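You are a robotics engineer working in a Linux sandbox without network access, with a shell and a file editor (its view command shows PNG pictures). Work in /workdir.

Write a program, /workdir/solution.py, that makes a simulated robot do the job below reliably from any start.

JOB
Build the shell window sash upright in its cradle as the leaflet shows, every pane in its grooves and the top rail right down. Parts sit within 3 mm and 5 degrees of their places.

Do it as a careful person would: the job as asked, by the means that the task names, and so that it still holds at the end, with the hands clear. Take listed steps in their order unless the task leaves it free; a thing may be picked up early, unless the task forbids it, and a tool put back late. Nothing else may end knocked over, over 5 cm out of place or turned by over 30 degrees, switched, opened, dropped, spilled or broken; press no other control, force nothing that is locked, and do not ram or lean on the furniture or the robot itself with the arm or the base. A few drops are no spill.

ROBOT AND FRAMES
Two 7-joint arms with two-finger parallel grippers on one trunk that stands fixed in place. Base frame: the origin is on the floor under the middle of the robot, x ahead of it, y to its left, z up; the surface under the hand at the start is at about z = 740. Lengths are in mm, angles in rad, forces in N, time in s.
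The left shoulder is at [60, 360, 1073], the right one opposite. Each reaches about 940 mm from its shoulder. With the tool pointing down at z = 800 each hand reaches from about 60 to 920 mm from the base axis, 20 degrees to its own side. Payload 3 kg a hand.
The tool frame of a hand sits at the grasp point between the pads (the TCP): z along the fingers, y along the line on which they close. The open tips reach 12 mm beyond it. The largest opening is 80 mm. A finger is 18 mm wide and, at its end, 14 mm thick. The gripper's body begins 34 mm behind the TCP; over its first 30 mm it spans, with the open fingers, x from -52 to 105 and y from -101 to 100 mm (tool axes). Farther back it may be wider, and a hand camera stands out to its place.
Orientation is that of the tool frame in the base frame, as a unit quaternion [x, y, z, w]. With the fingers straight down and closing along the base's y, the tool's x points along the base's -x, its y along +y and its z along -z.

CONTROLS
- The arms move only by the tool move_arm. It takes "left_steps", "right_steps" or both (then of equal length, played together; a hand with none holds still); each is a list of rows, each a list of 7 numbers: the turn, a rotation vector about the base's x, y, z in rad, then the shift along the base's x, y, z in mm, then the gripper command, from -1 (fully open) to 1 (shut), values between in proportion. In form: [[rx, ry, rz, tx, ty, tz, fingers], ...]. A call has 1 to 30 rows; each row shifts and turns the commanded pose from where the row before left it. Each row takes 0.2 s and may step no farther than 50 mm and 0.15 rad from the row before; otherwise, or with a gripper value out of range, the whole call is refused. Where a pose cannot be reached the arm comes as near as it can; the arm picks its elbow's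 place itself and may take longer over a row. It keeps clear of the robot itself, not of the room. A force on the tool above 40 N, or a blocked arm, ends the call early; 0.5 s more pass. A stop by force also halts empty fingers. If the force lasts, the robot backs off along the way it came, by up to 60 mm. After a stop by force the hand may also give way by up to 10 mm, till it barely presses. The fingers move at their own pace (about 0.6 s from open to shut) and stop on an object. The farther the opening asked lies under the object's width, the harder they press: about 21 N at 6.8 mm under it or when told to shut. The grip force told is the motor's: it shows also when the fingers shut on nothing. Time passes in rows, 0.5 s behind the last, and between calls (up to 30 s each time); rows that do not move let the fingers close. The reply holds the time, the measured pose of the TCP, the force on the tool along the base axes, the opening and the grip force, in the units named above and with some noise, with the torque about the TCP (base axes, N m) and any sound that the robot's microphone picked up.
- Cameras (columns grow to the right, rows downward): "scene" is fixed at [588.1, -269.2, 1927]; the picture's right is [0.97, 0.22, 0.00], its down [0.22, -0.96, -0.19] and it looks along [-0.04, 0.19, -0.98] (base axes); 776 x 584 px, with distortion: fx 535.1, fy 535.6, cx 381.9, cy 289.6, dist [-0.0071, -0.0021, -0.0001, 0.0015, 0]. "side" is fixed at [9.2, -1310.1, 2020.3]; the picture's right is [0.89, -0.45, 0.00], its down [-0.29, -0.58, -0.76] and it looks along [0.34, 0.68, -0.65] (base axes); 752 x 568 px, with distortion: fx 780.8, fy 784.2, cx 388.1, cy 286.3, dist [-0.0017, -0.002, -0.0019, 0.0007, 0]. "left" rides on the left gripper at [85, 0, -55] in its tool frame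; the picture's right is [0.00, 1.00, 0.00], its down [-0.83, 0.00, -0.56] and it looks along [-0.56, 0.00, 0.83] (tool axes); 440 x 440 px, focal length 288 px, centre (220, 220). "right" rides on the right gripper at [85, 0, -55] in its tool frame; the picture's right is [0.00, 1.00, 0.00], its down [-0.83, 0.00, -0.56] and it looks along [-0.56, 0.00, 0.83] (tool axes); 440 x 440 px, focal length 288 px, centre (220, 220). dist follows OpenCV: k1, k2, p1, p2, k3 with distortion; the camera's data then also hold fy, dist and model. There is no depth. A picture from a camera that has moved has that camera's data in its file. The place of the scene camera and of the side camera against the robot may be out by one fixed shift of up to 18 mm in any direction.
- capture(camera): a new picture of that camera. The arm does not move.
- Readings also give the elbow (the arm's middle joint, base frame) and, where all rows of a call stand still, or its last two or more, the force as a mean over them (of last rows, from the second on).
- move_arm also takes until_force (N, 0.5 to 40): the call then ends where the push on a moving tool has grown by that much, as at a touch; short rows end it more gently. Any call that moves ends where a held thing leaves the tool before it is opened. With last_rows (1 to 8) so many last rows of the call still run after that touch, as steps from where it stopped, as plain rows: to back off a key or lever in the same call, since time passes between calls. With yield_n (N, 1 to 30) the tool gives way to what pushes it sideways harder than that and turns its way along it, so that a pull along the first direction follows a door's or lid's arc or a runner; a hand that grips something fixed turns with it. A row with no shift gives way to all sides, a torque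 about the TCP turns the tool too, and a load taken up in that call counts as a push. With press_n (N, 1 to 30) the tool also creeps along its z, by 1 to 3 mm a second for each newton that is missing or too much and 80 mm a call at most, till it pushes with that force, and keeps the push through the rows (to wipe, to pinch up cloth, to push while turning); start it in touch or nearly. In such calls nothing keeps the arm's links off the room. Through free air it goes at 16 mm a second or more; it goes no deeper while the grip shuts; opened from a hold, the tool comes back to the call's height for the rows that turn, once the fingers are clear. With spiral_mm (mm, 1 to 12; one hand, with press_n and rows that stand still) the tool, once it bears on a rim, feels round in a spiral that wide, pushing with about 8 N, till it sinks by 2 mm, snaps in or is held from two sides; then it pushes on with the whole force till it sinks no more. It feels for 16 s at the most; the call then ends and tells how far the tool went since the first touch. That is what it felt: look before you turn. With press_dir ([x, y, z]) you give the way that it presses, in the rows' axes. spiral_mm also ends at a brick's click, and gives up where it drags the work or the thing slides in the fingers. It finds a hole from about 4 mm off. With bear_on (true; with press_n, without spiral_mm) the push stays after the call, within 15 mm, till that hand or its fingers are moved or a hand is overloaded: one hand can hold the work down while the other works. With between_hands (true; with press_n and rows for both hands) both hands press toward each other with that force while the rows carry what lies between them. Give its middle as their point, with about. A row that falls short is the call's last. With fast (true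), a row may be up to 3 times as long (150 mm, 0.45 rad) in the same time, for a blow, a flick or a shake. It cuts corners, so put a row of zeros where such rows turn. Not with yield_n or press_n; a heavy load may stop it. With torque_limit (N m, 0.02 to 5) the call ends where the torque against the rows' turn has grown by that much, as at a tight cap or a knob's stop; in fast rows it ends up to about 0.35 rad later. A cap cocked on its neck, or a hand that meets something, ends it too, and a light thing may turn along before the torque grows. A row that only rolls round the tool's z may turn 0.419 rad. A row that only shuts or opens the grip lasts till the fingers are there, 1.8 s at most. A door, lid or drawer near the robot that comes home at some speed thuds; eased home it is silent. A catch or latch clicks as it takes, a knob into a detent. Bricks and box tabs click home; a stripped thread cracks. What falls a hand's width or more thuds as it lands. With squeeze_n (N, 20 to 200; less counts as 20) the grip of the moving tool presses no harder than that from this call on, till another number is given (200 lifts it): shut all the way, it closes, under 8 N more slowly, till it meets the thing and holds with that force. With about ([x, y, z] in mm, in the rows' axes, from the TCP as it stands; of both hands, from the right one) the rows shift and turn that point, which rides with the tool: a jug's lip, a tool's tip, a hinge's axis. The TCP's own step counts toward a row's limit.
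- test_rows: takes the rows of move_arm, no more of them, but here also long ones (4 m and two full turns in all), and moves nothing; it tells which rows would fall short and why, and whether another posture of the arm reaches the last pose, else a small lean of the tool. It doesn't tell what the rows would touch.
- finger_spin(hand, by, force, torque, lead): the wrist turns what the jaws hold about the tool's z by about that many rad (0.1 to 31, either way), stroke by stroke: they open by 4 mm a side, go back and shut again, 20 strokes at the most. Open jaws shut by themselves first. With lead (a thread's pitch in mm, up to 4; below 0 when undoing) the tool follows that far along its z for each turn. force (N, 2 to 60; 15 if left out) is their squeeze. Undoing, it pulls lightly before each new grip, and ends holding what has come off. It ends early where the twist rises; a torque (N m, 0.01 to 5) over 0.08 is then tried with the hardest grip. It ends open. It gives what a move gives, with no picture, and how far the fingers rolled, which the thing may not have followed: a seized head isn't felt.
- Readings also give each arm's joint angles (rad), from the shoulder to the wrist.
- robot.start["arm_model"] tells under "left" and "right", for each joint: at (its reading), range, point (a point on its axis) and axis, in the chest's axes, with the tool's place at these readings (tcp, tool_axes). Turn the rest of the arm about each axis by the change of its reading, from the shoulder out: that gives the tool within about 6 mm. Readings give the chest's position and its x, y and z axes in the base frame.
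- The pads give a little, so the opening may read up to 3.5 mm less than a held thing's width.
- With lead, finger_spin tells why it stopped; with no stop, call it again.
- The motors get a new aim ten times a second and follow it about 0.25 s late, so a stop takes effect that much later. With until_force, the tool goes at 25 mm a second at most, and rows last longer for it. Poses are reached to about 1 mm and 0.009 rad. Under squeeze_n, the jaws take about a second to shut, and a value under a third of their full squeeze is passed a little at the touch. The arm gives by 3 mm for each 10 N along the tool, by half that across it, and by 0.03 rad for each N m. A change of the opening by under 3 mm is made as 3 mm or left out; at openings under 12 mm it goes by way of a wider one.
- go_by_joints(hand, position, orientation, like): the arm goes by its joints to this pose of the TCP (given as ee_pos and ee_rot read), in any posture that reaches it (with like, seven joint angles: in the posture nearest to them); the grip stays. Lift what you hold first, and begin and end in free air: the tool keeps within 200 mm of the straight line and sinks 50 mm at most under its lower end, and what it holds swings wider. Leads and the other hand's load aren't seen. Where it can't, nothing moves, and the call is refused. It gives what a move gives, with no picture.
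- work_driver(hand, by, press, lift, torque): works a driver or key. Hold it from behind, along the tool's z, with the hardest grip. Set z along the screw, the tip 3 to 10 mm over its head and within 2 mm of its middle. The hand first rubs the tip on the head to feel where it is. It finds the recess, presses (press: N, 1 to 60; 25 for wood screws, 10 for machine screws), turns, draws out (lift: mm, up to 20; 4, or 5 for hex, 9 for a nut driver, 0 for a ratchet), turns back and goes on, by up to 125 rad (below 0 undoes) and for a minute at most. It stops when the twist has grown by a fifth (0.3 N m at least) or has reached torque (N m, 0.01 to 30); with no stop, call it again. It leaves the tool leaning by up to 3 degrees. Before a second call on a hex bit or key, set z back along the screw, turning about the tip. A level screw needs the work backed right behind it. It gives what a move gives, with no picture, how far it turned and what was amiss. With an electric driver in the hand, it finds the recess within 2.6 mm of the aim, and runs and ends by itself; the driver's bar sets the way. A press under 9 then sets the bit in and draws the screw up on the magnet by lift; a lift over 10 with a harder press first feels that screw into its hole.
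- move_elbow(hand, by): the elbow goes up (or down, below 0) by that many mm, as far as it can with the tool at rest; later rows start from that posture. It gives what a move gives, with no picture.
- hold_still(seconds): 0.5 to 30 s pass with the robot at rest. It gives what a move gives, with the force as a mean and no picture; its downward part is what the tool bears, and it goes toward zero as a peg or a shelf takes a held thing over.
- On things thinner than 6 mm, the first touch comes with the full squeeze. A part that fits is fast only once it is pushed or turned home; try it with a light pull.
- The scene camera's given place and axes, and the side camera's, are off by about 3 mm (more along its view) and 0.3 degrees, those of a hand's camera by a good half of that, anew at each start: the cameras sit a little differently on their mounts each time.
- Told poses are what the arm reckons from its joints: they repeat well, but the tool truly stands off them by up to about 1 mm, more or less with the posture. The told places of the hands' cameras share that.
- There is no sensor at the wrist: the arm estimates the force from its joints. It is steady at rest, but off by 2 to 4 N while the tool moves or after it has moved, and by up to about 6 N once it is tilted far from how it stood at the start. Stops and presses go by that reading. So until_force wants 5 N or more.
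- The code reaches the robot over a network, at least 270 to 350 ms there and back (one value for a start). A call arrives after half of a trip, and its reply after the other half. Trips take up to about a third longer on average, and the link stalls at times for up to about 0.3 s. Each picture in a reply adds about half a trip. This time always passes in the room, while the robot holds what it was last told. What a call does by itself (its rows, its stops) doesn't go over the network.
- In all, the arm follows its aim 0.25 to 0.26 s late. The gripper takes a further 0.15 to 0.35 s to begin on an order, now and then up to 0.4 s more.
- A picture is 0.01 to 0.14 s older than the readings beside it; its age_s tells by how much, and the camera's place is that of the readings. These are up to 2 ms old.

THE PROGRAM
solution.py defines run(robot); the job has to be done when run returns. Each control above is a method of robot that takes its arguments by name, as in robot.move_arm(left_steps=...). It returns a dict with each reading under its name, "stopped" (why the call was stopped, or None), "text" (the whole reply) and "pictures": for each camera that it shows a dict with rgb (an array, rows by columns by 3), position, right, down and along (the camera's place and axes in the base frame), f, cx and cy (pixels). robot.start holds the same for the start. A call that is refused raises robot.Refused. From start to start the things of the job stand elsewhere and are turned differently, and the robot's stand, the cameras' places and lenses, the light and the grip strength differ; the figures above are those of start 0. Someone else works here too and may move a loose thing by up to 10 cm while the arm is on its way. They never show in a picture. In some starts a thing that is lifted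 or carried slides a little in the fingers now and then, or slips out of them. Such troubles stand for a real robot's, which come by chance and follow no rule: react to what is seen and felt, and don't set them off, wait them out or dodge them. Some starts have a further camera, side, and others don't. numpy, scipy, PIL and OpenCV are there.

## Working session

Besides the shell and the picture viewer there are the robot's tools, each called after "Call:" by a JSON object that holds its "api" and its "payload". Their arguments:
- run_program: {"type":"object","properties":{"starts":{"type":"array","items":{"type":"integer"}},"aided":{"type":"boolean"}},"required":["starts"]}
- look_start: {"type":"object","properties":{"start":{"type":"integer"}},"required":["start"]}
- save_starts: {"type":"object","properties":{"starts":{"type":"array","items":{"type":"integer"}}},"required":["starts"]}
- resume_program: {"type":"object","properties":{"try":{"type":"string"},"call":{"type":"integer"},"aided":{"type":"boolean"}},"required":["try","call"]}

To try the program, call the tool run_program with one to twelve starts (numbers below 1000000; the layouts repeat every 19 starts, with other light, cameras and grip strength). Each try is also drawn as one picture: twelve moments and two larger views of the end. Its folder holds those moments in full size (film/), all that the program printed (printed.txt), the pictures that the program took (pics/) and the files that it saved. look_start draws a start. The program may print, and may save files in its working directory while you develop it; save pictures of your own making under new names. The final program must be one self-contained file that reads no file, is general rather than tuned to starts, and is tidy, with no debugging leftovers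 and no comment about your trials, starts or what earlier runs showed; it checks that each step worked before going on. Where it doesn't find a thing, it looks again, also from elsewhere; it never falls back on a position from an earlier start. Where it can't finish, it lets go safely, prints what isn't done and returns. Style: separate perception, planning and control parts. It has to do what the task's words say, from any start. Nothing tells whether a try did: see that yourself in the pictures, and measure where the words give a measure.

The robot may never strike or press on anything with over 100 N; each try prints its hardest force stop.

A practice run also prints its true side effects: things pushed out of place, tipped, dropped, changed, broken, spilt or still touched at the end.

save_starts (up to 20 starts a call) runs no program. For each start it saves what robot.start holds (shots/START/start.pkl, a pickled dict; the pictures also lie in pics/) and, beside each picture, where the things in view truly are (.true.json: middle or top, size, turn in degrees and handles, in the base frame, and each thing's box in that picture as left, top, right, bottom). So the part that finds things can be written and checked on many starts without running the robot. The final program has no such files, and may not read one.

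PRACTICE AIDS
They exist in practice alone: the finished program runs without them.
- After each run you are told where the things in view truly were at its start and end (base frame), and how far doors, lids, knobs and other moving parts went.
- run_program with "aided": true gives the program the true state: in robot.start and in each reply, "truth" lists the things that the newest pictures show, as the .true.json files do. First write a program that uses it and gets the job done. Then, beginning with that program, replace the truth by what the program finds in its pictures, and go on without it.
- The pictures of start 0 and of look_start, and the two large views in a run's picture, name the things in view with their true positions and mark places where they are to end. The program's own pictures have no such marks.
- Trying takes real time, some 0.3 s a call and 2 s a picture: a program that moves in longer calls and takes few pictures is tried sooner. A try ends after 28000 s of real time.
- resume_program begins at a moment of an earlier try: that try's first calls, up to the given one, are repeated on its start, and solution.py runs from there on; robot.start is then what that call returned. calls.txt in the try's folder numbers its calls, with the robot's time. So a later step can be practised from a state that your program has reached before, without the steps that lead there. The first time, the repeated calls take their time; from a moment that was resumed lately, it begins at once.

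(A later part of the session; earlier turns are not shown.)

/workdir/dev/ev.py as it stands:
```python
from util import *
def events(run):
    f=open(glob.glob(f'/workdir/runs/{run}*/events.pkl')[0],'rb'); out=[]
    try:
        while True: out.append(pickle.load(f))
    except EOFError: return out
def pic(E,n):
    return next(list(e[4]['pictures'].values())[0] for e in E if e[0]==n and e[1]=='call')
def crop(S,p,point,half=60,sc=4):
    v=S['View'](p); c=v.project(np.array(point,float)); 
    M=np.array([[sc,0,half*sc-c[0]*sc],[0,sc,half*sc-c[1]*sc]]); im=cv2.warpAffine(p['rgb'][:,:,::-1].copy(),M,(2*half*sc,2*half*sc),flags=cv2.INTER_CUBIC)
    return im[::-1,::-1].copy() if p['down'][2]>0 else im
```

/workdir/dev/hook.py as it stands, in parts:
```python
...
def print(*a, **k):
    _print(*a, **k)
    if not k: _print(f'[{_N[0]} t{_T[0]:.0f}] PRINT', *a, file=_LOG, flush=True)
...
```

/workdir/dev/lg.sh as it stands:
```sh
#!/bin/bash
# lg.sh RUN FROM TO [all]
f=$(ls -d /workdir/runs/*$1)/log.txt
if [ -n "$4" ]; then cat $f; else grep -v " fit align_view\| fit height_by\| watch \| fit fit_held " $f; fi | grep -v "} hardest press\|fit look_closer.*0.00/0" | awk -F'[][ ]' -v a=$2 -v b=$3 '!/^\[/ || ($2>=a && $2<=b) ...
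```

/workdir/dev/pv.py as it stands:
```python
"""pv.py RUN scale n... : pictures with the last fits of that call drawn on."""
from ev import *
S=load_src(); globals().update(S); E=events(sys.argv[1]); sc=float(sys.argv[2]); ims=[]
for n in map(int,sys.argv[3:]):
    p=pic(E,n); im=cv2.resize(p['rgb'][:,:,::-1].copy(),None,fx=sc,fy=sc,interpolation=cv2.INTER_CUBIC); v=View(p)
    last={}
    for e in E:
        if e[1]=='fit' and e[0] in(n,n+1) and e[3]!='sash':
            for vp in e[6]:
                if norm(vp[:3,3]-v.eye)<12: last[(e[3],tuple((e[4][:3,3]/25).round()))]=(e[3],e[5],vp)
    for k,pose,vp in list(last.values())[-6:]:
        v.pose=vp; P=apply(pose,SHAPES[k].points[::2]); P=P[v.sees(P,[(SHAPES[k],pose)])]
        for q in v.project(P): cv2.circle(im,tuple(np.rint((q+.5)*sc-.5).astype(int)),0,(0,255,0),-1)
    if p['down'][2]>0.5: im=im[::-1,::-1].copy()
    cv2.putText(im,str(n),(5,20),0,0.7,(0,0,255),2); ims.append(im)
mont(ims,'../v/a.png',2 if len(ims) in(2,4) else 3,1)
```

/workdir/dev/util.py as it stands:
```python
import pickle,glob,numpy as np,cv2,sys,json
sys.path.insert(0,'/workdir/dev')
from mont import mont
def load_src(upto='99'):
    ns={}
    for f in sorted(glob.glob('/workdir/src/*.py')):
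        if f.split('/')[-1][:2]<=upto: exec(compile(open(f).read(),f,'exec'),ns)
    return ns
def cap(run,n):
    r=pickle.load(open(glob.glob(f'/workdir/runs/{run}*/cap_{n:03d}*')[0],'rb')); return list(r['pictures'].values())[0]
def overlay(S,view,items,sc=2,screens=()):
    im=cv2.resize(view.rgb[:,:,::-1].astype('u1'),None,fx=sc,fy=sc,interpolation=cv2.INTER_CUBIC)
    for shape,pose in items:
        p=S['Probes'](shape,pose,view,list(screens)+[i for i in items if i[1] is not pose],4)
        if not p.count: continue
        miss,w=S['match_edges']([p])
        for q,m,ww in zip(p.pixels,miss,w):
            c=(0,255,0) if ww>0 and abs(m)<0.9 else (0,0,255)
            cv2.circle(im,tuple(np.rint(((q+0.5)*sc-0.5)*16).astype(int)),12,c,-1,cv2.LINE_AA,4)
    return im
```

```bash
cd /workdir/dev; grep -n "DROP\|==\|panes \[(" ../runs/017_start1/log.txt | cut -c1-260 | tail -22; tail -5 ../runs/017_start1/log.txt | cut -c1-300; echo; grep -n "DROP\|==\|panes \[(" ../runs/017_start3/log.txt | cut -c1-260 | tail -16
```

```text
160:[212 t620] == lower pane 2 left from [510.5 354.6 779. ] tilt 0 cost 17.6 lift 70.0 open 26 cpu 99 wall 973
166:[220 t640] DROP pane 0.28 [522.1 328.5 867.3]
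184:[248 t713]    panes [([541.0, 338.0, 782.0], 30, 102)] end 664.6 truth [([541.0, 338.0, 780.0], -78.0)]
185:[248 t713] == lower pane 2 left from [547.4 454.8 779. ] tilt 0 cost 17.6 lift 70.0 open 26 cpu 119 wall 1083
200:[261 t745] == lower pane 3 left from [600.3 465.4 779. ] tilt 0 cost 17.6 lift 70.0 open 26 cpu 121 wall 1140
221:[277 t788] == lower pane 4 left from [619.1 379.  779. ] tilt 0 cost 17.6 lift 70.0 open 26 cpu 123 wall 1226
236:[291 t825] == short bar 1 left from [472.7 215.4 747.1] tilt 0 cost 14.4 lift 53.0 open 46 cpu 124 wall 1303
250:[304 t859] == aside bar to [492.7  50.9 747. ] left from [779.4 231.1 747.2] tilt 10 cost 6.4 lift 0.0 open 80 cpu 126 wall 1380
255:[314 t891] == short bar 2 right from [492.7  50.9 747. ] tilt 0 cost 13.3 lift 53.0 open 46 cpu 127 wall 1423
260:[323 t914] DROP bar 0.94 [633.   88.7 975.1]
264:[326 t923]    panes [([541.0, 336.0, 782.0], 26, 104)] end 664.6 truth [([541.0, 338.0, 780.0], -77.0)]
266:[340 t951]    panes [([542.0, 337.0, 781.0], 25, 103)] end 664.6 truth [([541.0, 338.0, 780.0], -77.0)]
268:[355 t991]    panes [([542.0, 338.0, 780.0], 26, 103)] end 664.6 truth [([541.0, 338.0, 780.0], -77.0)]
274:[358 t1017] == short bar 3 left from [844.6 329.  747.1] tilt 0 cost 14.8 lift 53.0 open 46 cpu 160 wall 1588
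292:[372 t1056] == aside bar to [492.7  50.9 747. ] right from [ 851.9 -280.   745.9] tilt 0 cost 5.1 lift 0.0 open 46 cpu 162 wall 1659
297:[383 t1090] == short bar 4 left from [492.7  50.9 747. ] tilt 0 cost 13.3 lift 53.0 open 46 cpu 162 wall 1711
312:[398 t1127] == upper pane 1 left from [654.3 479.7 779. ] tilt 0 cost 0.1 lift 0.0 open 26 cpu 164 wall 1783
327:[411 t1157] == upper pane 2 left from [672.2 391.2 779. ] tilt 0 cost 0.1 lift 0.0 open 26 cpu 166 wall 1848
333:[419 t1175] DROP pane 0.09 [670.8 390.9 841.8]
338:[423 t1184]    panes [([540.0, 337.0, 782.0], 26, 103), ([538.0, 337.0, 782.0], 28, 103)] end 664.6 truth [([539.0, 337.0, 780.0], -77.0)]
340:[438 t1229]    panes [([539.0, 337.0, 783.0], 24, 103), ([539.0, 337.0, 783.0], 24, 104)] end 664.6 truth [([539.0, 337.0, 780.0], -77.0)]
342:[453 t1284]    panes [([539.0, 337.0, 781.0], 26, 104), ([539.0, 337.0, 781.0], 26, 104)] end 664.6 truth [([539.0, 337.0, 780.0], -77.0)]
[453 t1284] stock rack[579. 417. 740.] rail[387.  86. 753.] missing []
[453 t1284]    panes [([539.0, 337.0, 781.0], 26, 104), ([539.0, 337.0, 781.0], 26, 104)] end 664.6 truth [([539.0, 337.0, 780.0], -77.0)]
[453 t1284] PRINT Giving up: no part can be brought to the place of the upper pane 2
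[455 t1318] PRINT Not done: upper pane 2, upper pane 3, upper pane 4, top rail
[455 t1318] end wall 2051

234:[272 t752]    panes [([438.0, 417.0, 740.0], 0, 180)] end 664.6 truth [([438.0, 417.0, 741.0], -91.0)]
236:[288 t782]    panes [([437.0, 417.0, 740.0], 0, 180)] end 664.6 truth [([438.0, 417.0, 741.0], -91.0)]
240:[307 t827]    panes [([438.0, 417.0, 740.0], 0, 180)] end 664.6 truth [([438.0, 417.0, 741.0], -91.0)]
246:[310 t835] == aside bar to [442.5  49.8 747. ] left from [735.1  14.5 747.4] tilt 10 cost 9.0 lift 0.0 open 80 cpu 125 wall 1279
253:[320 t860]    panes [([438.0, 417.0, 740.0], 0, 180)] end 664.6 truth [([438.0, 417.0, 741.0], -91.0)]
254:[320 t860] == aside bar to [442.5  49.8 747. ] left from [673.6  74.9 747. ] tilt 30 cost 12.8 lift 0.0 open 80 cpu 126 wall 1307
259:[331 t895] == short bar 3 left from [442.5  49.8 747. ] tilt 0 cost 13.3 lift 53.0 open 46 cpu 128 wall 1357
276:[347 t935] == aside bar to [442.5  49.8 747. ] left from [741.3 206.  747.4] tilt 10 cost 5.2 lift 0.0 open 46 cpu 130 wall 1436
282:[359 t971] == short bar 4 right from [442.5  49.8 747. ] tilt 0 cost 13.3 lift 53.0 open 46 cpu 131 wall 1493
304:[373 t1009] == upper pane 1 left from [617.  345.6 779. ] tilt 0 cost 0.0 lift 0.0 open 26 cpu 133 wall 1566
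319:[387 t1046] == upper pane 2 left from [665.  438.1 779. ] tilt 0 cost 0.0 lift 0.0 open 26 cpu 135 wall 1641
325:[394 t1060] DROP pane 0.15 [662.3 436.9 877.7]
330:[399 t1075]    panes [([437.0, 416.0, 740.0], 0, 179), ([438.0, 417.0, 740.0], 0, 180)] end 664.6 truth [([438.0, 417.0, 741.0], -91.0)]
331:[399 t1075] == upper pane 2 left from [671.5 350.1 779. ] tilt 0 cost 0.1 lift 0.0 open 26 cpu 138 wall 1678
347:[427 t1143]    panes [([437.0, 416.0, 740.0], 0, -179), ([437.0, 417.0, 740.0], 0, -179)] end 664.6 truth [([437.0, 416.0, 741.0], -89.0)]
349:[442 t1178]    panes [([437.0, 417.0, 740.0], 0, -179), ([437.0, 417.0, 740.0], 0, -179)] end 664.6 truth [([437.0, 416.0, 741.0], -89.0)]
```

```bash
cd /workdir/dev; cat > caps.py <<'E'
"""caps.py RUN from to : numbers of the captures"""
from ev import *
E=events(sys.argv[1]); print([e[0] for e in E if e[1]=='call' and e[2]=='capture' and int(sys.argv[2])<=e[0]<=int(sys.argv[3])])
E
python caps.py 017_start1 220 250; python caps.py 017_start1 419 430; W=200 ./lg.sh 017_start1 220 248 | head -20;  python pv.py 017_start1 1.2 423 247
```

```text
[222, 224, 226, 230, 232, 234, 236, 238, 242, 244, 246, 248, 250]
[421, 423, 427, 429]
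[220 t640] DROP pane 0.28 [522.1 328.5 867.3]
[220 t640] PRINT the pane was dropped for the test
[222 t644]  fit check_rack sash v1 0.74/0.77/0.57/384 [2.  1.5 0.4] [-0.  -0.1  0.4] 
[226 t657]  fit inspect pane v1 0.73/0.61/0.64/71 [0.  1.6 0.1] [-1.4 -1.9 -3.6]  truth-fit [-5.2  6.9  9.6]
[226 t657]  fit inspect pane v1 0.75/0.63/0.65/71 [-7.7 -0.9 -0.7] [ 0.  -0.2 -0.1]  truth-fit [-5.4  6.9  9.7]
[226 t657]  fit inspect pane v1 0.77/0.67/0.67/74 [7.7 0.9 0.7] [-0.   0.1 -0.1]  truth-fit [-5.   6.9  9.5]
[226 t657]  fit inspect pane v1 0.44/0.30/0.33/80 [-0.2 -0.  -0. ] [ 0.  -0.  -0.1]  truth-fit [-20.8   5.2   8.4]
[226 t657]  fit inspect pane v1 0.45/0.46/0.36/78 [-2.7 -0.3 -0.2] [-0.  -0.  -0.1]  truth-fit [13.4  9.  11.1]
[230 t668]  fit inspect pane v1 0.54/0.23/0.47/61 [-0.7 -1.1 -0.6] [ 0.6 -1.5  6.9]  truth-fit [-4.4  9.7 10.3]
[230 t668]  fit inspect pane v1 0.47/0.18/0.41/60 [-1.4 -0.4 -0.2] [-0.  -0.   0.1]  truth-fit [-10.7   7.7   9.9]
[230 t668]  fit inspect pane v1 0.63/0.39/0.53/60 [-0.3 -0.1 -0. ] [ 0.  -0.1  0.2]  truth-fit [ 3.5 12.1 10.9]
[230 t668]  fit inspect pane v1 0.43/0.24/0.34/63 [-0.7 -0.2 -0.1] [-0. -0.  0.]  truth-fit [-18.9   5.2   9.2]
[230 t668]  fit inspect pane v1 0.66/0.68/0.46/74 [-3.3 -1.1 -0.4] [-0.  -0.2  0.2]  truth-fit [14.2 15.4 11.9]
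[230 t668] stock rack[585. 418. 740.] bar[ 851. -281.  747.] bar[859. 330. 747.] bar[779. 232. 747.] bar[473. 215. 747.] rail[388.  85. 754.] missing ['pane']
[230 t668]    panes [] end 664.6 truth [([541.0, 338.0, 780.0], -78.0)]
[246 t707]  fit inspect bar v1 0.87/0.79/0.64/142 [-0.   0.3  0.1] [-0.  -0.   0.3] 
[248 t713]  fit inspect pane v1 0.99/0.98/0.82/116 [-0.6 -0.3  1.8] [ 1.1 -3.4 -0.5]  truth-fit [ 0.3  0.3 -2.3]
[248 t713] stock rack[585. 418. 740.] bar[ 851. -280.  746.] bar[858. 330. 747.] bar[779. 231. 747.] rail[387.  86. 754.] bar[473. 215. 747.] missing []
[248 t713]    panes [([541.0, 338.0, 782.0], 30, 102)] end 664.6 truth [([541.0, 338.0, 780.0], -78.0)]
[248 t713] == lower pane 2 left from [547.4 454.8 779. ] tilt 0 cost 17.6 lift 70.0 open 26 cpu 119 wall 1083Traceback (most recent call last):
  File "/workdir/dev/pv.py", line 5, in <module>
    p=pic(E,n); im=cv2.resize(p['rgb'][:,:,::-1].copy(),None,fx=sc,fy=sc,interpolation=cv2.INTER_CUBIC); v=View(p)
  File "/workdir/dev/ev.py", line 8, in pic
    return next(list(e[4]['pictures'].values())[0] for e in E if e[0]==n and e[1]=='call')
  File "/workdir/dev/ev.py", line 8, in <genexpr>
    return next(list(e[4]['pictures'].values())[0] for e in E if e[0]==n and e[1]=='call')
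                ~~~~~~~~~~~~~~~~~~~~~~~~~~~~~~~^^^
IndexError: list index out of range
```

```bash
cd /workdir/dev; python pv.py 017_start1 1.2 222 226 248 423
```

```text
(no output)
```

View /workdir/v/a.png

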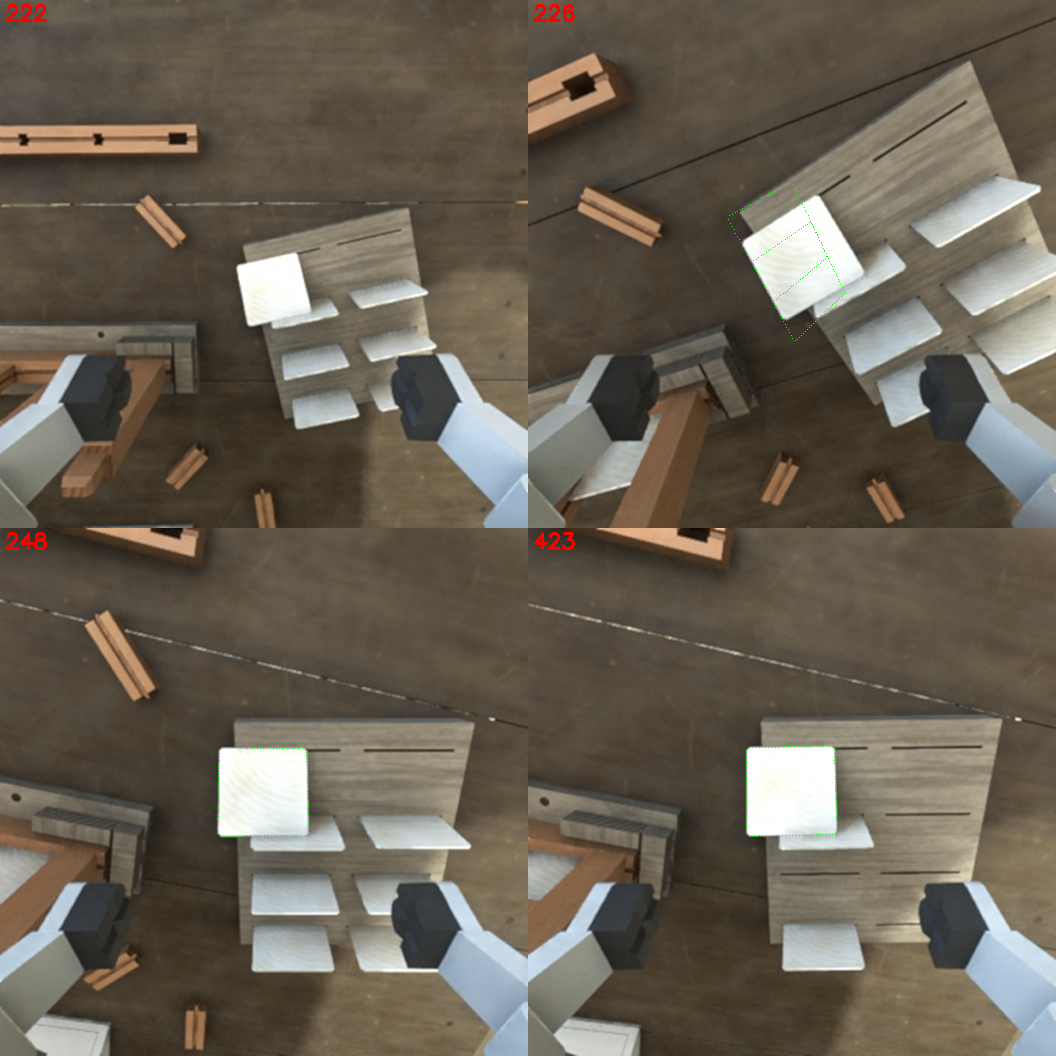

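```bash
cd /workdir/dev; W=210 ./lg.sh 017_start4 345 440 | grep -v "panes \[\|check_rack\|fit inspect" | head -50
```

```text
[347 t910]  height short bar 3 66.3
[347 t910] PRESS short bar 3 66.34687317237763
[347 t910] == aside bar to [493.   -0.2 747. ] left from [777.4  89.9 747.1] tilt 40 cost 13.0 lift 0.0 open 46 cpu 84 wall 1361
[350 t924]  fit find_again bar v1 0.99/0.97/0.74/224 [0.5 0.2 0.1] [-0.  -0.   0.4]  truth-fit [ 1.1 -0.1 -0.2]
[352 t928]  feel 9 [ 0.   0.1 -0.1] [0.1 0.1 0.1] F [0.7, -1.4, 0.1]
[353 t931]  fingers 0.0 21.9
[355 t934] PRINT the fingers closed amiss at a bar
[358 t945] stock rack[619. 309. 740.] bar[778.  90. 747.] rail[386. -36. 754.] missing []
[358 t945] == drag bar to [764.  127.6 747. ] left from [777.6  90.  747.2] tilt 15 cost 0.0 lift 0.0 open 30 cpu 97 wall 1416
[360 t965]  fit find_again bar v1 0.97/0.96/0.71/290 [-0.   0.3 -0.2] [-0.  0.  0.]  truth-fit [ 1.4 -0.2  0. ]
[361 t967]  fingers 0.0 22.3
[363 t971] move_arm {'until_force': 7} stopped in row 7 (left hand): the force on the tool changed by as much as was asked; the commanded pose now li
[363 t971]  feel 7 [ 0.6 -0.5  8.5] [ 0.   0.2 -0.1] F [-0.7, 0.4, 0.2]
[364 t972] move_arm {'until_force': 7} stopped in row 2 (left hand): the force on the tool changed by as much as was asked; the commanded pose now li
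[364 t972]  feel 7 [0.5 0.  8.5] [-0.1  0.1  0. ] F [-0.1, -0.2, -0.4]
[365 t974]  wipe [ 1.1 -2.4  0.2] F [1.9, -5.6, 10.1]
[369 t984] stock rack[619. 309. 740.] rail[386. -36. 754.] bar[766. 123. 747.] missing []
[369 t984] == aside bar to [493.   -0.2 747. ] left from [766.1 123.5 747. ] tilt 40 cost 9.8 lift 0.0 open 46 cpu 98 wall 1456
[371 t993]  fit find_again bar v1 0.97/0.98/0.73/233 [0.3 0.4 0.1] [-0.  -0.   0.5]  truth-fit [ 1.6  0.1 -0.1]
[373 t997]  feel 9 [ 0.2  0.4 -1.2] [ 0.1  0.  -0.1] F [-0.6, -1.2, -0.2]
[374 t998]  fingers 18.7 28.2
[375 t1000] move_arm {} stopped in row 2 (left hand): the held thing left the tool; the commanded pose is now the measured one
[375 t1000] PRINT the bar slipped out of the left hand
[377 t1007] stock rack[619. 309. 740.] rail[386. -36. 754.] bar[755. 125. 747.] missing []
[377 t1007] == aside bar to [493.   -0.2 747. ] left from [755.4 124.6 747. ] tilt 40 cost 13.6 lift 0.0 open 46 cpu 100 wall 1484
[379 t1015]  fit find_again bar v1 0.94/0.98/0.69/235 [ 0.1 -0.2  0.1] [-0.  -0.   0.3]  truth-fit [ 1.5 -0.4 -0.1]
[381 t1019]  feel 9 [ 0.2  0.4 -0.1] [ 0.1  0.1 -0.4] F [-2.0, -1.5, 0.1]
[382 t1022]  fingers 0.0 22.0
[384 t1025] PRINT the fingers closed amiss at a bar
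[386 t1031] stock rack[619. 309. 740.] rail[386. -36. 754.] bar[755. 124. 747.] missing []
[386 t1031] == aside bar to [493.   -0.2 747. ] left from [755.2 124.4 747.1] tilt 40 cost 19.2 lift 0.0 open 46 cpu 101 wall 1509
[388 t1039]  fit find_again bar v1 1.00/0.97/0.76/225 [0.3 0.4 0.1] [-0. -0. -0.]  truth-fit [ 1.4 -0.9 -0.2]
[390 t1044]  feel 9 [-0.1  0.  -0. ] [-0.2 -0.1 -0.1] F [-0.3, -1.2, -0.1]
[391 t1046]  fingers 0.0 22.2
[393 t1049] PRINT the fingers closed amiss at a bar
[395 t1056] stock rack[619. 309. 740.] rail[386. -36. 754.] bar[755. 124. 747.] missing []
[395 t1056] == aside bar to [493.   -0.2 747. ] left from [755.  124.4 747.2] tilt 40 cost 24.2 lift 0.0 open 46 cpu 102 wall 1534
[397 t1063]  fit find_again bar v1 1.00/0.97/0.75/227 [0.7 0.4 0.1] [-0.   0.  -0.1]  truth-fit [ 1.3 -0.8 -0.3]
[399 t1068]  feel 9 [-0.3 -0.2  0.1] [0.1 0.  0.1] F [-0.2, -0.2, 0.4]
[400 t1069]  fingers 0.0 21.7
[402 t1072] PRINT the fingers closed amiss at a bar
[404 t1079] stock rack[619. 309. 740.] rail[386. -36. 754.] bar[755. 124. 747.] missing []
[404 t1079] == aside bar to [493.   -0.2 747. ] left from [755.4 124.4 747.3] tilt 40 cost 29.0 lift 0.0 open 46 cpu 103 wall 1557
[406 t1087]  fit find_again bar v1 1.00/0.96/0.73/223 [ 0.3  0.3 -0.1] [-0. -0. -0.]  truth-fit [ 1.4 -0.7 -0.2]
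[408 t1091]  feel 9 [-0.  -0.2  0.1] [-0.  -0.1 -0.2] F [-0.7, -0.1, 0.1]
[409 t1093]  fingers 0.0 22.1
[411 t1096] PRINT the fingers closed amiss at a bar
[413 t1103] stock rack[619. 309. 740.] rail[386. -36. 754.] bar[755. 125. 747.] missing []
[413 t1103] == aside bar to [493.   -0.2 747. ] left from [755.  124.5 747.1] tilt 40 cost 34.1 lift 0.0 open 46 cpu 103 wall 1583
[415 t1111]  fit find_again bar v1 1.00/0.97/0.74/220 [0.7 0.1 0.1] [-0.  0. -0.]  truth-fit [ 1.3 -0.6 -0.2]
```

```bash
cd /workdir/dev; n=$(grep "DROP pane" ../runs/017_start7/log.txt | head -1 | sed 's/\[\([0-9]*\) .*/\1/'); W=230 ./lg.sh 017_start7 $n 999 | grep -v "check_rack\|fit inspect" | head -30
```

```text
[245 t658] move_arm {} heard: thud
[245 t658] DROP pane 0.18 [613.4 220.7 913.5]
[245 t658] PRINT the pane was dropped for the test
[250 t671] stock rack[613. 272. 740.] bar[ 757. -208.  747.] bar[860. 155. 747.] rail[ 471. -134.  754.] bar[ 387. -135.  747.] bar[388.   6. 747.] missing ['pane']
[250 t671]    panes [] end 513.6 truth [([610.0, 219.0, 788.0], -121.0)]
[250 t671] == lower pane 4 left from [612.7 220.7 779. ] tilt 10 cost 22.9 lift 74.0 open 26 cpu 96 wall 1058
[252 t684]  fit find_again sash v1 0.68/0.95/0.54/504 [-8.3  3.   0.2] [-0.1 -0.1  0.1] 
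[252 t684]  fit find_again sash v1 0.71/0.95/0.56/501 [-2.1 -0.5  0.2] [-0.1 -0.1  0.1] 
[252 t684]  fit find_again sash v1 0.72/0.94/0.57/498 [ 3.9 -3.9  0.1] [-0.1 -0.1  0.1] 
[254 t688]  feel 9 [ 0.2 -0.   0.1] [-0.2  0.1 -0.3] F [-1.6, 1.1, 1.5]
[255 t690]  fingers 1.4 38.1
[260 t703] move_arm {'until_force': 12} stopped in row 14 (left hand): the force on the tool changed by as much as was asked; the commanded pose now l
[260 t703]  feel 12 [ 1.1  0.8 84.5] [-0.4 -0.3 -0. ] F [-1.1, 0.1, 0.8]
[264 t706] PRINT the lower pane 4 lies badly in the hand
[265 t711] PRINT no clear route for the left hand
[265 t711] PRINT no clear route for the left hand
[265 t711] PRINT there is no spot on which to put the pane down
[265 t711] PRINT there is no spot on which to put the pane down
[265 t711] SETBACK the pane could not be dealt with
[265 t711] PRINT Giving up: the pane could not be dealt with
[266 t740] move_arm {'until_force': 8} stopped in row 10 (left hand): the force on the tool changed by as much as was asked; the commanded pose now l
[266 t740]  feel 8 [ -0.3  -1.  249.5] [0.1 0.2 0.1] F [-1.2, 0.1, 1.3]
[267 t742] move_arm {'until_force': 8} stopped in row 3 (left hand): the force on the tool changed by as much as was asked; the commanded pose now li
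[267 t742]  feel 8 [ -0.1  -1.6 249.8] [-0.  -0.2  0. ] F [-1.8, 0.2, 1.4]
[269 t744] move_arm {} left hand out of reach, approached as far as the arm can: row 1 (row 1: the arm is stretched; short by 3.0 mm 
[269 t744] PRINT the left arm was stopped: out of reach
[272 t756] PRINT Not done: lower pane 4, short bar 1, short bar 2, short bar 3, short bar 4, upper pane 1, upper pane 2, upper pane 3, upper pane 4, top rail
[272 t756] end wall 1230
```

```bash
cd /workdir/dev; W=200 ./lg.sh 017_start4 325 347 all | grep -v "panes \[\|check_rack\|fit inspect\|align_view" | tail -28; echo; W=200 ./lg.sh 017_start7 256 264 all | grep -v align_view; python caps.py 017_start7 250 264; python pv.py 017_start7 1.2 252 258 262 263
```

```text
[326 t862]  feel 9 [ 0.4 -0.6 -0.3] [-0.1  0.1  0. ] F [0.5, -0.5, -0.6]
[327 t863]  fingers 19.7 28.3
[329 t868]  feel 8 [ 0.3 -0.4  0.2] [-0.  -0.1  0.2] F [-0.5, -0.1, -0.7]
[331 t872] == short bar 3 right from [493.   -0.2 747. ] tilt 0 cost 13.3 lift 53.0 open 46 cpu 78 wall 1278
[334 t881]  fit find_again bar v1 0.99/0.97/0.78/194 [ 1.  -0.1  0.1] [0.  0.  0.3] 
[336 t885]  feel 9 [ 0.2  0.1 -0.2] [-0.2 -0.   0. ] F [-1.1, -0.5, 2.5]
[337 t886]  fingers 19.4 28.2
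[340 t895]  watch (array([ 333.6,  -38. , 1017.6]), np.float64(0.0))
[341 t895]  fit fit_held bar v2 0.86/0.92/0.55/250 [ 0.   0.6 -0.3] [-0.2 -0.  -0.1] 
[341 t895]  fit fit_held bar v1 0.81/0.61/0.61/32 [ 0.  -0.8 16.4] [0.2 0.  0. ] 
[341 t895]  fit fit_held bar v1 0.68/0.59/0.49/31 [0.  1.2 0.1] [ 0.  0. -0.] 
[341 t895]  fit fit_held bar v1 0.94/0.90/0.68/34 [-0.1 -0.5  0.1] [-0.1 -0.  -0. ] 
[341 t895]  fit fit_held bar v1 0.46/0.54/0.35/28 [-0.   3.   0.1] [ 0.  0. -0.] 
[341 t895]  fit fit_held bar v1 0.82/0.89/0.63/33 [0.1 0.4 0. ] [0.1 0.  0. ] 
[341 t895]  fit fit_held bar v2 0.55/0.71/0.29/296 [ 4.  -1.2 -1.2] [-0.9  0.  -0. ] 
[341 t895]  fit fit_held bar v2 0.58/0.82/0.31/288 [ 0.1 -7.4 -0.2] [-1.1 -0.1 -0.2] 
[341 t895]  fit fit_held bar v2 0.58/0.78/0.31/309 [-0.   2.4  0.1] [-0.3  0.  -0.1] 
[341 t895]  fit fit_held bar v2 0.57/0.64/0.30/244 [-0.  -3.4  0.3] [0.3 0.  0. ] 
[341 t895]  fit fit_held bar v2 0.57/0.77/0.30/317 [-0.1  5.   0.2] [ 0.1  0.1 -0.1] 
[342 t904] move_arm {'until_force': 12} stopped in row 24 (right hand): the force on the tool changed by as much as was asked; the commanded pose now 
[342 t904]  feel 12 [ 1.  -0.3 12.2] [0.1 0.2 0. ] F [2.1, 0.1, 2.7]
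[345 t907]  fit height_by_edges bar v1 0.86/0.86/0.55/42 [-0.   0.1 -1.8] [-0.2 -0.   0. ] 
[347 t910]  watch (array([ 356. ,   73.9, 1017.5]), np.float64(-22.0))
[347 t910]  fit height_by_edges bar v1 0.75/0.84/0.48/63 [ 0.   0.1 -1.5] [-0.1 -0.  -0. ] 
[347 t910]  height short bar 3 66.3
[347 t910] PRESS short bar 3 66.34687317237763
[347 t910] == aside bar to [493.   -0.2 747. ] left from [777.4  89.9 747.1] tilt 40 cost 13.0 lift 0.0 open 46 cpu 84 wall 1361

[258 t698]  watch (array([ 271.9, -214.8, 1156.2]), np.float64(0.0))
[259 t698]  fit fit_held pane v1 0.52/0.31/0.41/56 [-0.6  0.7 -4. ] [-0.1  0.1  0. ]  truth-fit [ 1.7 -2.2 12.1]
[259 t698]  fit fit_held pane v1 0.66/0.50/0.49/58 [-0.2 14.6 -5.1] [0.9 0.  0. ]  truth-fit [  1.3 -16.1  13.2]
[259 t698]  fit fit_held pane v1 0.64/0.50/0.48/58 [-0.   0.1 -0. ] [0. 0. 0.]  truth-fit [  1.3 -16.2  13.2]
[259 t698]  fit fit_held pane v1 0.37/0.40/0.26/60 [-0.2 -2.  -3.7] [ 0.4  0.  -0. ]  truth-fit [ 1.2  3.8 11.6]
[259 t698]  fit fit_held pane v1 0.31/0.34/0.22/59 [-0.2 -1.4 -3.3] [ 0.2  0.  -0. ]  truth-fit [ 1.3 -3.3 11.3]
[259 t698]  fit fit_held pane v1 0.45/0.62/0.27/58 [0.2 3.  3.3] [-1.5 -0.   0. ]  truth-fit [0.8 2.1 4. ]
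[259 t698]  fit fit_held pane v1 0.30/0.23/0.14/56 [ 0.2 -2.3  2.8] [-0.3 -0.  -0. ]  truth-fit [ 0.9 -5.7  4.5]
[259 t698]  fit fit_held pane v1 0.47/0.74/0.31/62 [-0.1  5.1 -1.6] [0.8 0.  0. ]  truth-fit [1.1 3.6 7.8]
[259 t698]  fit fit_held pane v1 0.36/0.43/0.22/56 [-0.  -4.  -1.1] [-0.1 -0.  -0. ]  truth-fit [ 1.2 -7.5  7.3]
[260 t703] move_arm {'until_force': 12} stopped in row 14 (left hand): the force on the tool changed by as much as was asked; the commanded pose now l
[260 t703]  feel 12 [ 1.1  0.8 84.5] [-0.4 -0.3 -0. ] F [-1.1, 0.1, 0.8]
[263 t706]  watch (array([ 323.1, -296.9, 1127.1]), np.float64(15.0))
[264 t706]  fit fit_held pane v1 0.39/0.46/0.20/79 [ 0.3 -1.   1.8] [ 0.2 -0.   0. ]  truth-fit [ 0.5 -0.8  6.9]
[264 t706]  fit fit_held pane v1 0.48/0.48/0.32/82 [-0.1 -0.6 -8.6] [ 2.  0. -0.]  truth-fit [ 0.9 -1.2 17.4]
[264 t706]  fit fit_held pane v1 0.45/0.47/0.31/85 [ 0.  -0.4 -0.1] [0.1 0.  0. ]  truth-fit [ 0.9 -0.9 17.4]
[264 t706]  fit fit_held pane v1 0.42/0.49/0.23/81 [ 0.2 -2.8  3.4] [-0.4 -0.   0. ]  truth-fit [0.5 4.2 5. ]
[264 t706]  fit fit_held pane v1 0.43/0.46/0.26/84 [-0.2 -3.1 -7. ] [-0.6  0.  -0. ]  truth-fit [ 1.  -2.  15.6]
[264 t706]  fit fit_held pane v1 0.59/0.65/0.33/82 [0.2 3.9 5.1] [-2.1 -0.   0. ]  truth-fit [0.5 0.8 2.7]
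[264 t706]  fit fit_held pane v1 0.56/0.68/0.28/81 [ 0.4 -7.8  4.6] [-0.3 -0.  -0. ]  truth-fit [ 0.3 -0.6  3.4]
[264 t706]  fit fit_held pane v1 0.67/0.80/0.42/90 [0.1 7.5 4.9] [ 0.9  0.  -0. ]  truth-fit [0.7 0.8 1.6]
[264 t706]  fit fit_held pane v1 0.41/0.46/0.20/83 [ 0.2 -5.8  2.3] [-1.5 -0.   0. ]  truth-fit [ 0.5 -6.2  4.6]
[264 t706] PRINT the lower pane 4 lies badly in the hand
[250, 252, 258, 259, 263, 264]Traceback (most recent call last):
  File "/workdir/dev/pv.py", line 5, in <module>
    p=pic(E,n); im=cv2.resize(p['rgb'][:,:,::-1].copy(),None,fx=sc,fy=sc,interpolation=cv2.INTER_CUBIC); v=View(p)
  File "/workdir/dev/ev.py", line 8, in pic
    return next(list(e[4]['pictures'].values())[0] for e in E if e[0]==n and e[1]=='call')
  File "/workdir/dev/ev.py", line 8, in <genexpr>
    return next(list(e[4]['pictures'].values())[0] for e in E if e[0]==n and e[1]=='call')
                ~~~~~~~~~~~~~~~~~~~~~~~~~~~~~~~^^^
IndexError: list index out of range
```

```bash
cd /workdir/dev; python pv.py 017_start7 1.0 250 252 258 259 263 264; cp ../v/a.png ../v/b.png; python caps.py 017_start4 338 347; python pv.py 017_start4 1.2 340 341 345 347
```

```text
[340, 341, 345, 347]
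```

View /workdir/v/b.png

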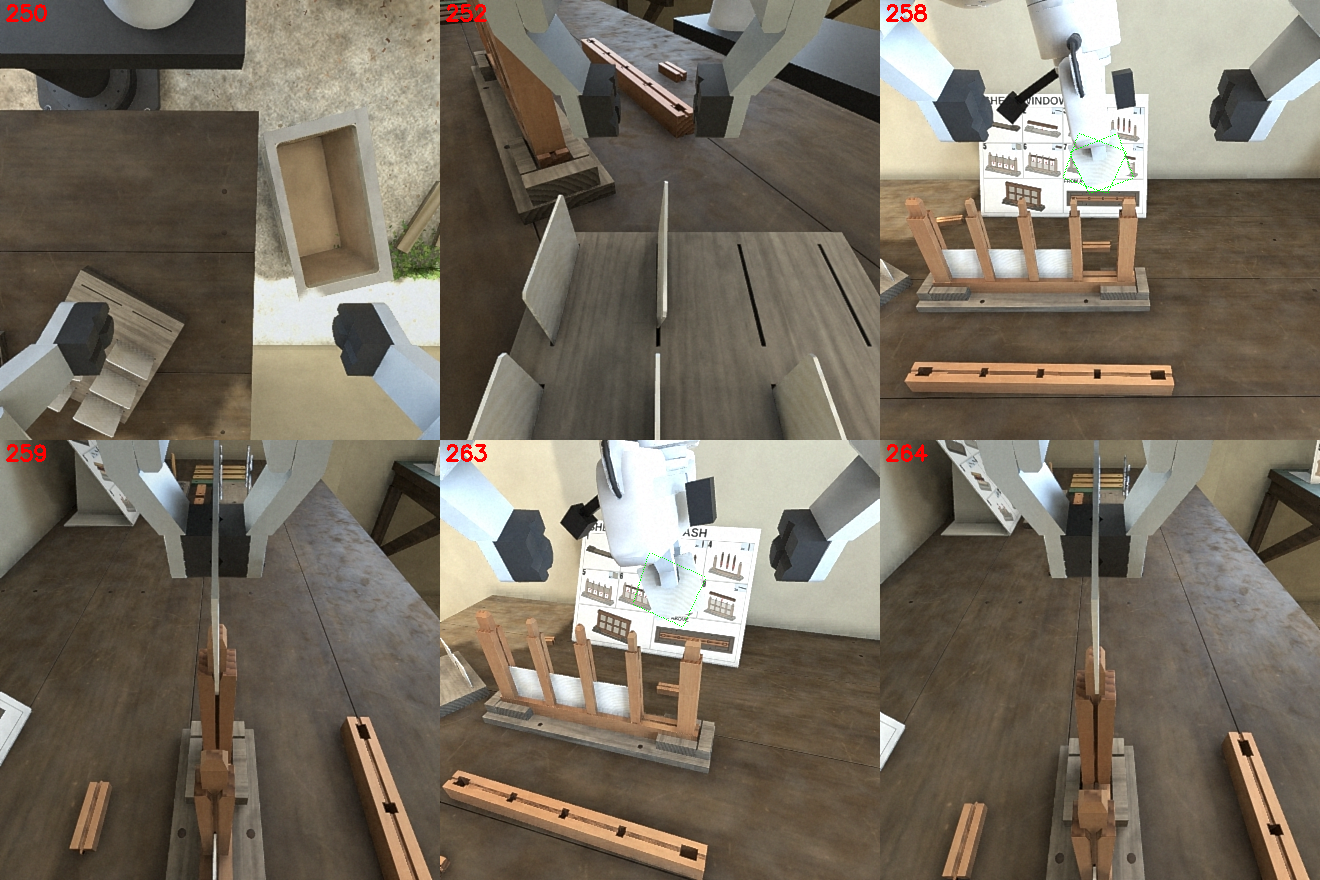

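View /workdir/v/a.png

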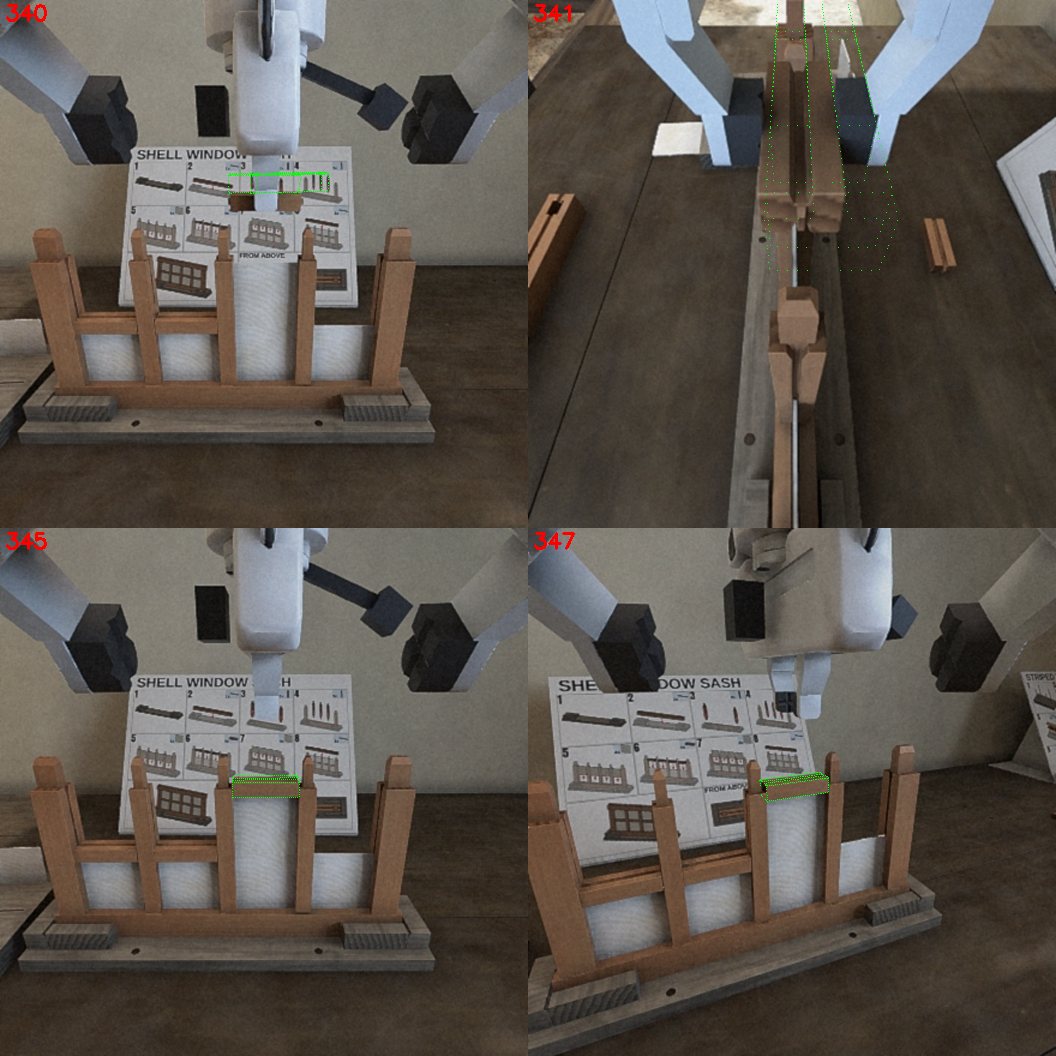

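```bash
cd /workdir; cat src/30_arm.py; cat dev/sub.py
```

```text
# =============================================================================
# Planning: the arms and the room they have
# =============================================================================

SIDES = ("left", "right")
OUTWARD = {"left": 1, "right": -1}


def other_side(side):
    return "left" if side == "right" else "right"


def tool_pose(position, yaw=0.0, tilt=0.0):
    """The tool pointing down, then tilted so that its camera rises, then turned about the vertical."""
    return shift(*position) @ turn(z=yaw) @ turn(y=tilt) @ DOWN


def yaw_of(tool):
    return np.arctan2(-tool[1, 0] - tool[0, 1], tool[1, 1] - tool[0, 0])


class Arm:
    """The kinematics of one arm."""

    MARGIN = 0.1
    BALLS = np.array([70.0] * 4 + [66.0] * 2 + [64.0] * 3 + [50.0] * 2 + [57.0] * 3)

    def __init__(self, start, side):
        model = start["arm_model"][side]
        chest = np.array(start["chest position"])
        self.at = np.array(model["at"])
        self.low, self.high = np.array(model["range"]).T
        self.low[3] = 0.5
        self.axes = np.array(model["axis"]) / norm(model["axis"], axis=1, keepdims=True)
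        self.points = np.array(model["point"]) + chest
        self.home = shift(*(chest + model["tcp"]))
        self.home[:3, :3] = Rotation.from_matrix(np.array(model["tool_axes"]).T).as_matrix()
        self.twists = np.zeros((7, 4, 4))
        self.twists[:, :3, :3] = np.cross(np.eye(3), self.axes[:, None])
        self.twists[:, :3, 3] = np.cross(self.points, self.axes)
        self.squares = self.twists @ self.twists
        self.outward = OUTWARD[side]
        self.rest = tool_pose((300, 560 * self.outward, 1080))
        self.hub = 480.0, 100.0 * self.outward

    def forward(self, joints):
        """The tool's pose, and each joint's axis and place."""
        angles = (joints - self.at)[:, None, None]
        frames = np.eye(4) + np.sin(angles) * self.twists + (1 - np.cos(angles)) * self.squares
        for k in range(1, 7):
            frames[k] = frames[k - 1] @ frames[k]
        axes = np.einsum("kij,kj->ki", frames[:, :3, :3], self.axes)
        points = np.einsum("kij,kj->ki", frames[:, :3, :3], self.points) + frames[:, :3, 3]
        return frames[6] @ self.home, axes, points

    def settle(self, joints, target, free, rounds):
        """Turns the free joints as little as may be till the tool is at the target; None if it can't."""
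        joints = joints.copy()
        for _ in range(rounds):
            tool, axes, points = self.forward(joints)
            error = np.r_[(target[:3, 3] - tool[:3, 3]) / 1000, rotvec(target[:3, :3] @ tool[:3, :3].T)]
            if norm(error) < 1e-3:
                return joints
            arms = (tool[:3, 3] - points) / 1000
            slopes = np.hstack([axes[:, [1, 2, 0]] * arms[:, [2, 0, 1]] - axes[:, [2, 0, 1]] * arms[:, [1, 2, 0]], axes])[free]
            step = slopes @ np.linalg.solve(slopes.T @ slopes + 1e-5 * np.eye(6), error)
            joints[free] += step * min(1.0, 0.5 / np.abs(step).max())
        return None

    def slack(self, joints):
        """How far the joints are from their nearest stop."""
        return -1.0 if joints is None else np.min(np.minimum(joints - self.low, self.high - joints) - self.MARGIN)

    def posture(self, target):
        """The joints, elbow up, that put the tool at the target; None if it is out of reach."""
        reach = target[:3, 3] - 207 * target[:3, 2] - self.points[0]
        if norm(reach) > 810:
            return None
        bearing = np.arctan2(reach[1], reach[0])
        guess = np.array([bearing * self.axes[0, 2], 0.2, 0.0, 2.0, 0.0, 0.9, wrap(bearing - yaw_of(target))])
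        joints = self.settle(guess, target, [0, 1, 3, 4, 5, 6], 16)
        if joints is not None:
            middle = (self.low[6] + self.high[6]) / 2
            joints[6] = middle + wrap(joints[6] - middle)
        return joints if self.slack(joints) > 0 and joints[5] > -0.1 else None

    def track(self, joints, poses):
        """The joints that the arm takes along the poses; None if it would run into a stop."""
        least, track = min(self.slack(joints) - 0.02, 0.0), []
        for pose in poses:
            previous, joints = joints, self.settle(joints, pose, slice(None), 5)
            if self.slack(joints) < least or np.abs(joints - previous).max() > 0.45:
                return None
            track.append(joints)
        return track

    def passage(self, joints, start, *stops):
        """The joints after going to the first stop, were little in the way, and straight on to the others; None if it can't."""
        up, near = moved_to(start, z=max(start[2, 3], stops[0][2, 3] + 40)), raised(stops[0], 15)
        middles = [up, near], [up, *self.at_hub(up, raised(near, 25)), near]
        for middle, long_way in itertools.product(middles, (False, True)):
            legs = chain([start, *middle, *stops])
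            track = self.track(joints, [pose for a, b in legs for pose in line(a, b, long_way=long_way)])
            if track:
                return track[-1]
        return None

    def at_hub(self, *poses):
        """The poses moved to where the arm turns its tool most freely."""
        return [moved_to(pose, *self.hub) for pose in poses]

    def balls(self, joints):
        """The middles of the balls that hold the arm from its shoulder to its wrist."""
        _, axes, points = self.forward(joints)
        forearm = [(-365, 0), (-295, 0), (-220, 0), (-150, 50), (-75, 80), (0, 88), (0, 40), (0, -10)]
        return np.vstack([np.linspace(points[0], points[2], 4), points[3] + np.outer((-55, 55), axes[3]),
                          points[4] - self.outward * np.array(forearm) @ axes[4:6]])


class Room:
    """What a hand has to keep clear of: things, the wall, the table as far as its left end, and the other arm."""

    FAR = 40.0

    def __init__(self, things, wall, end, other_hand=None, other_balls=None):
        self.clouds = [apply(thing.pose, thing.shape.skin) for thing in things]
        if other_hand is not None:
            self.clouds.append(apply(other_hand, hand_shape(80).skin))
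        self.lows = np.array([cloud.min(0) for cloud in self.clouds])
        self.highs = np.array([cloud.max(0) for cloud in self.clouds])
        self.wall, self.end, self.other_balls = wall, end, other_balls

    def tall(self):
        points = np.vstack(self.clouds)
        return cKDTree(np.vstack([points[points[:, 2] > TABLE + 40], (0, 0, 0)]))

    def gap(self, shape, pose, table=True):
        """The room left round a shape.  The table counts as a little lower than it is."""
        outline = apply(pose, shape.corners)
        low, high = outline.min(0), outline.max(0)
        gap = min(self.FAR, self.wall - high[0], max(low[2] - TABLE + 5, low[1] - self.end) if table else self.FAR)
        near = np.flatnonzero(((self.lows < high + gap) & (self.highs > low - gap)).all(1))
        back = inverse(pose)
        if len(near):
            points = np.vstack([self.clouds[k] for k in near])
            points = points[((points > low - gap) & (points < high + gap)).all(1)]
            gap = shape.distance(apply(back, points)).min(initial=gap)
        if self.other_balls is not None:
            gap = min(gap, (shape.distance(apply(back, self.other_balls)) - Arm.BALLS).min())
        return gap

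    def arm_gap(self, balls):
        gaps = np.minimum(self.tall.query(balls, distance_upper_bound=130)[0], self.wall - balls[:, 0])
        gaps = np.minimum(gaps, np.maximum(balls[:, 2] - TABLE - 40, balls[:, 1] - self.end))
        if self.other_balls is not None:
            gaps = np.minimum(gaps, (norm(balls[:, None] - self.other_balls, axis=2) - Arm.BALLS).min(1))
        return (gaps - Arm.BALLS).min()


def line(start, end, step=40.0, swing=0.13, long_way=False):
    """Poses from the start (left out) to the end; the turn about the vertical may go the long way round."""
    yaw = wrap(yaw_of(end) - yaw_of(start))
    yaw -= 2 * np.pi * np.sign(yaw) * (long_way and abs(yaw) > 0.3)
    lean = rotvec(inverse(start) @ turn(z=-yaw) @ end)
    count = int(max(norm(end[:3, 3] - start[:3, 3]) / step, (abs(yaw) + norm(lean)) / swing)) + 1
    poses = []
    for share in np.arange(1, count + 1) / count:
        poses.append(turn(z=share * yaw) @ start @ turn(*(share * lean)))
        poses[-1][:3, 3] = start[:3, 3] + share * (end[:3, 3] - start[:3, 3])
    return poses


def routes(arm, start, end, lane):
    """Chains of poses from the start to the end: over the top, along the lane in front of the sash, by the hub,
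    and last by way of any point in the air."""
    chains = []
    for rise in (0, 40, 90, 150, 220, 300):
        height = max(start[2, 3], end[2, 3]) + rise
        up, down = moved_to(start, z=height), moved_to(end, z=height)
        near = raised(end, 10)
        chains += [[up, down], [up, moved_to(up, x=lane), moved_to(down, x=lane), down],
                   [up, moved_to(down, x=lane), down], [up, moved_to(up, x=lane), down],
                   [up, moved_to(down, x=lane), moved_to(near, x=lane), near],
                   [up, moved_to(up, x=lane), moved_to(down, x=lane), moved_to(near, x=lane), near],
                   [raised(start, rise), raised(end, rise)], [up, *arm.at_hub(up, down), down],
                   [up, *arm.at_hub(up, down), near], [up, *arm.at_hub(up, raised(end, rise)), near], [up, near]]
    chains.sort(key=lambda middle: sum(norm((b - a)[:3, 3]) + 20 for a, b in chain([start, *middle, end])))
    for point in np.random.default_rng(0).uniform((330, -150, 980), (650, 450, 1250), (15, 3)) * (1, arm.outward, 1):
        chains += [[raised(start, rise), moved_to(like, *point), raised(end, rise)] for like in (start, end) for rise in (0, 60)]
    return [[start, *middle, end] for middle in chains]


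def find_route(arm, joints, start, stops, room, bodies, lane):
    """Poses that take the tool to the first stop, with the arm and the bodies, (shape, pose in the tool), clear
    of the room, and in a posture in which the arm can go straight on to the other stops."""
    def gap(pose):
        return min(room.gap(shape, pose @ place) for shape, place in bodies)

    end, onward = stops[0], [pose for a, b in chain(stops) for pose in line(a, b)]
    tight, arm_gap = [min(gap(pose) - 1.5, 4.0) for pose in (start, end)], room.arm_gap(arm.balls(joints))
    if tight[1] < -1.5:
        return None
    for wide, long_way in itertools.product((18.0, 9.0), (False, True)):
        for points in routes(arm, start, end, lane):
            poses, needs = [], []
            for a, b in chain(points):
                if norm(a - b) > 0.01:
                    leg = line(a, b, long_way=long_way)
                    straight = norm((a - b)[:3, :3]) < 0.01
                    leaving = straight and norm((b - start)[:2, 3]) < 1
                    arriving = straight and norm((a - end)[1:3, 3]) < 11 or straight and norm((a - end)[:2, 3]) < 1
                    poses += leg + leg[-1:]
                    needs += [tight[0] if leaving else tight[1] if arriving else wide] * (len(leg) + 1)
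            if all(gap(pose) >= need for pose, need in zip(poses, needs)):
                track = arm.track(joints, poses + onward)
                if track is not None and all(room.arm_gap(arm.balls(posture)) > min(wide / 2, arm_gap - 2 + 3 * max(0, k - 5))
                                             for k, posture in enumerate(track)):
                    return poses
    return None
def sub(p,a,b):
    p='/workdir/'+p; s=open(p).read(); assert s.count(a)==1,(p,a,s.count(a)); open(p,'w').write(s.replace(a,b))
def between(p,a,b,new):
    p='/workdir/'+p; s=open(p).read(); i=s.index(a); j=s.index(b,i) if b else len(s); open(p,'w').write(s[:i]+new+s[j:])
```

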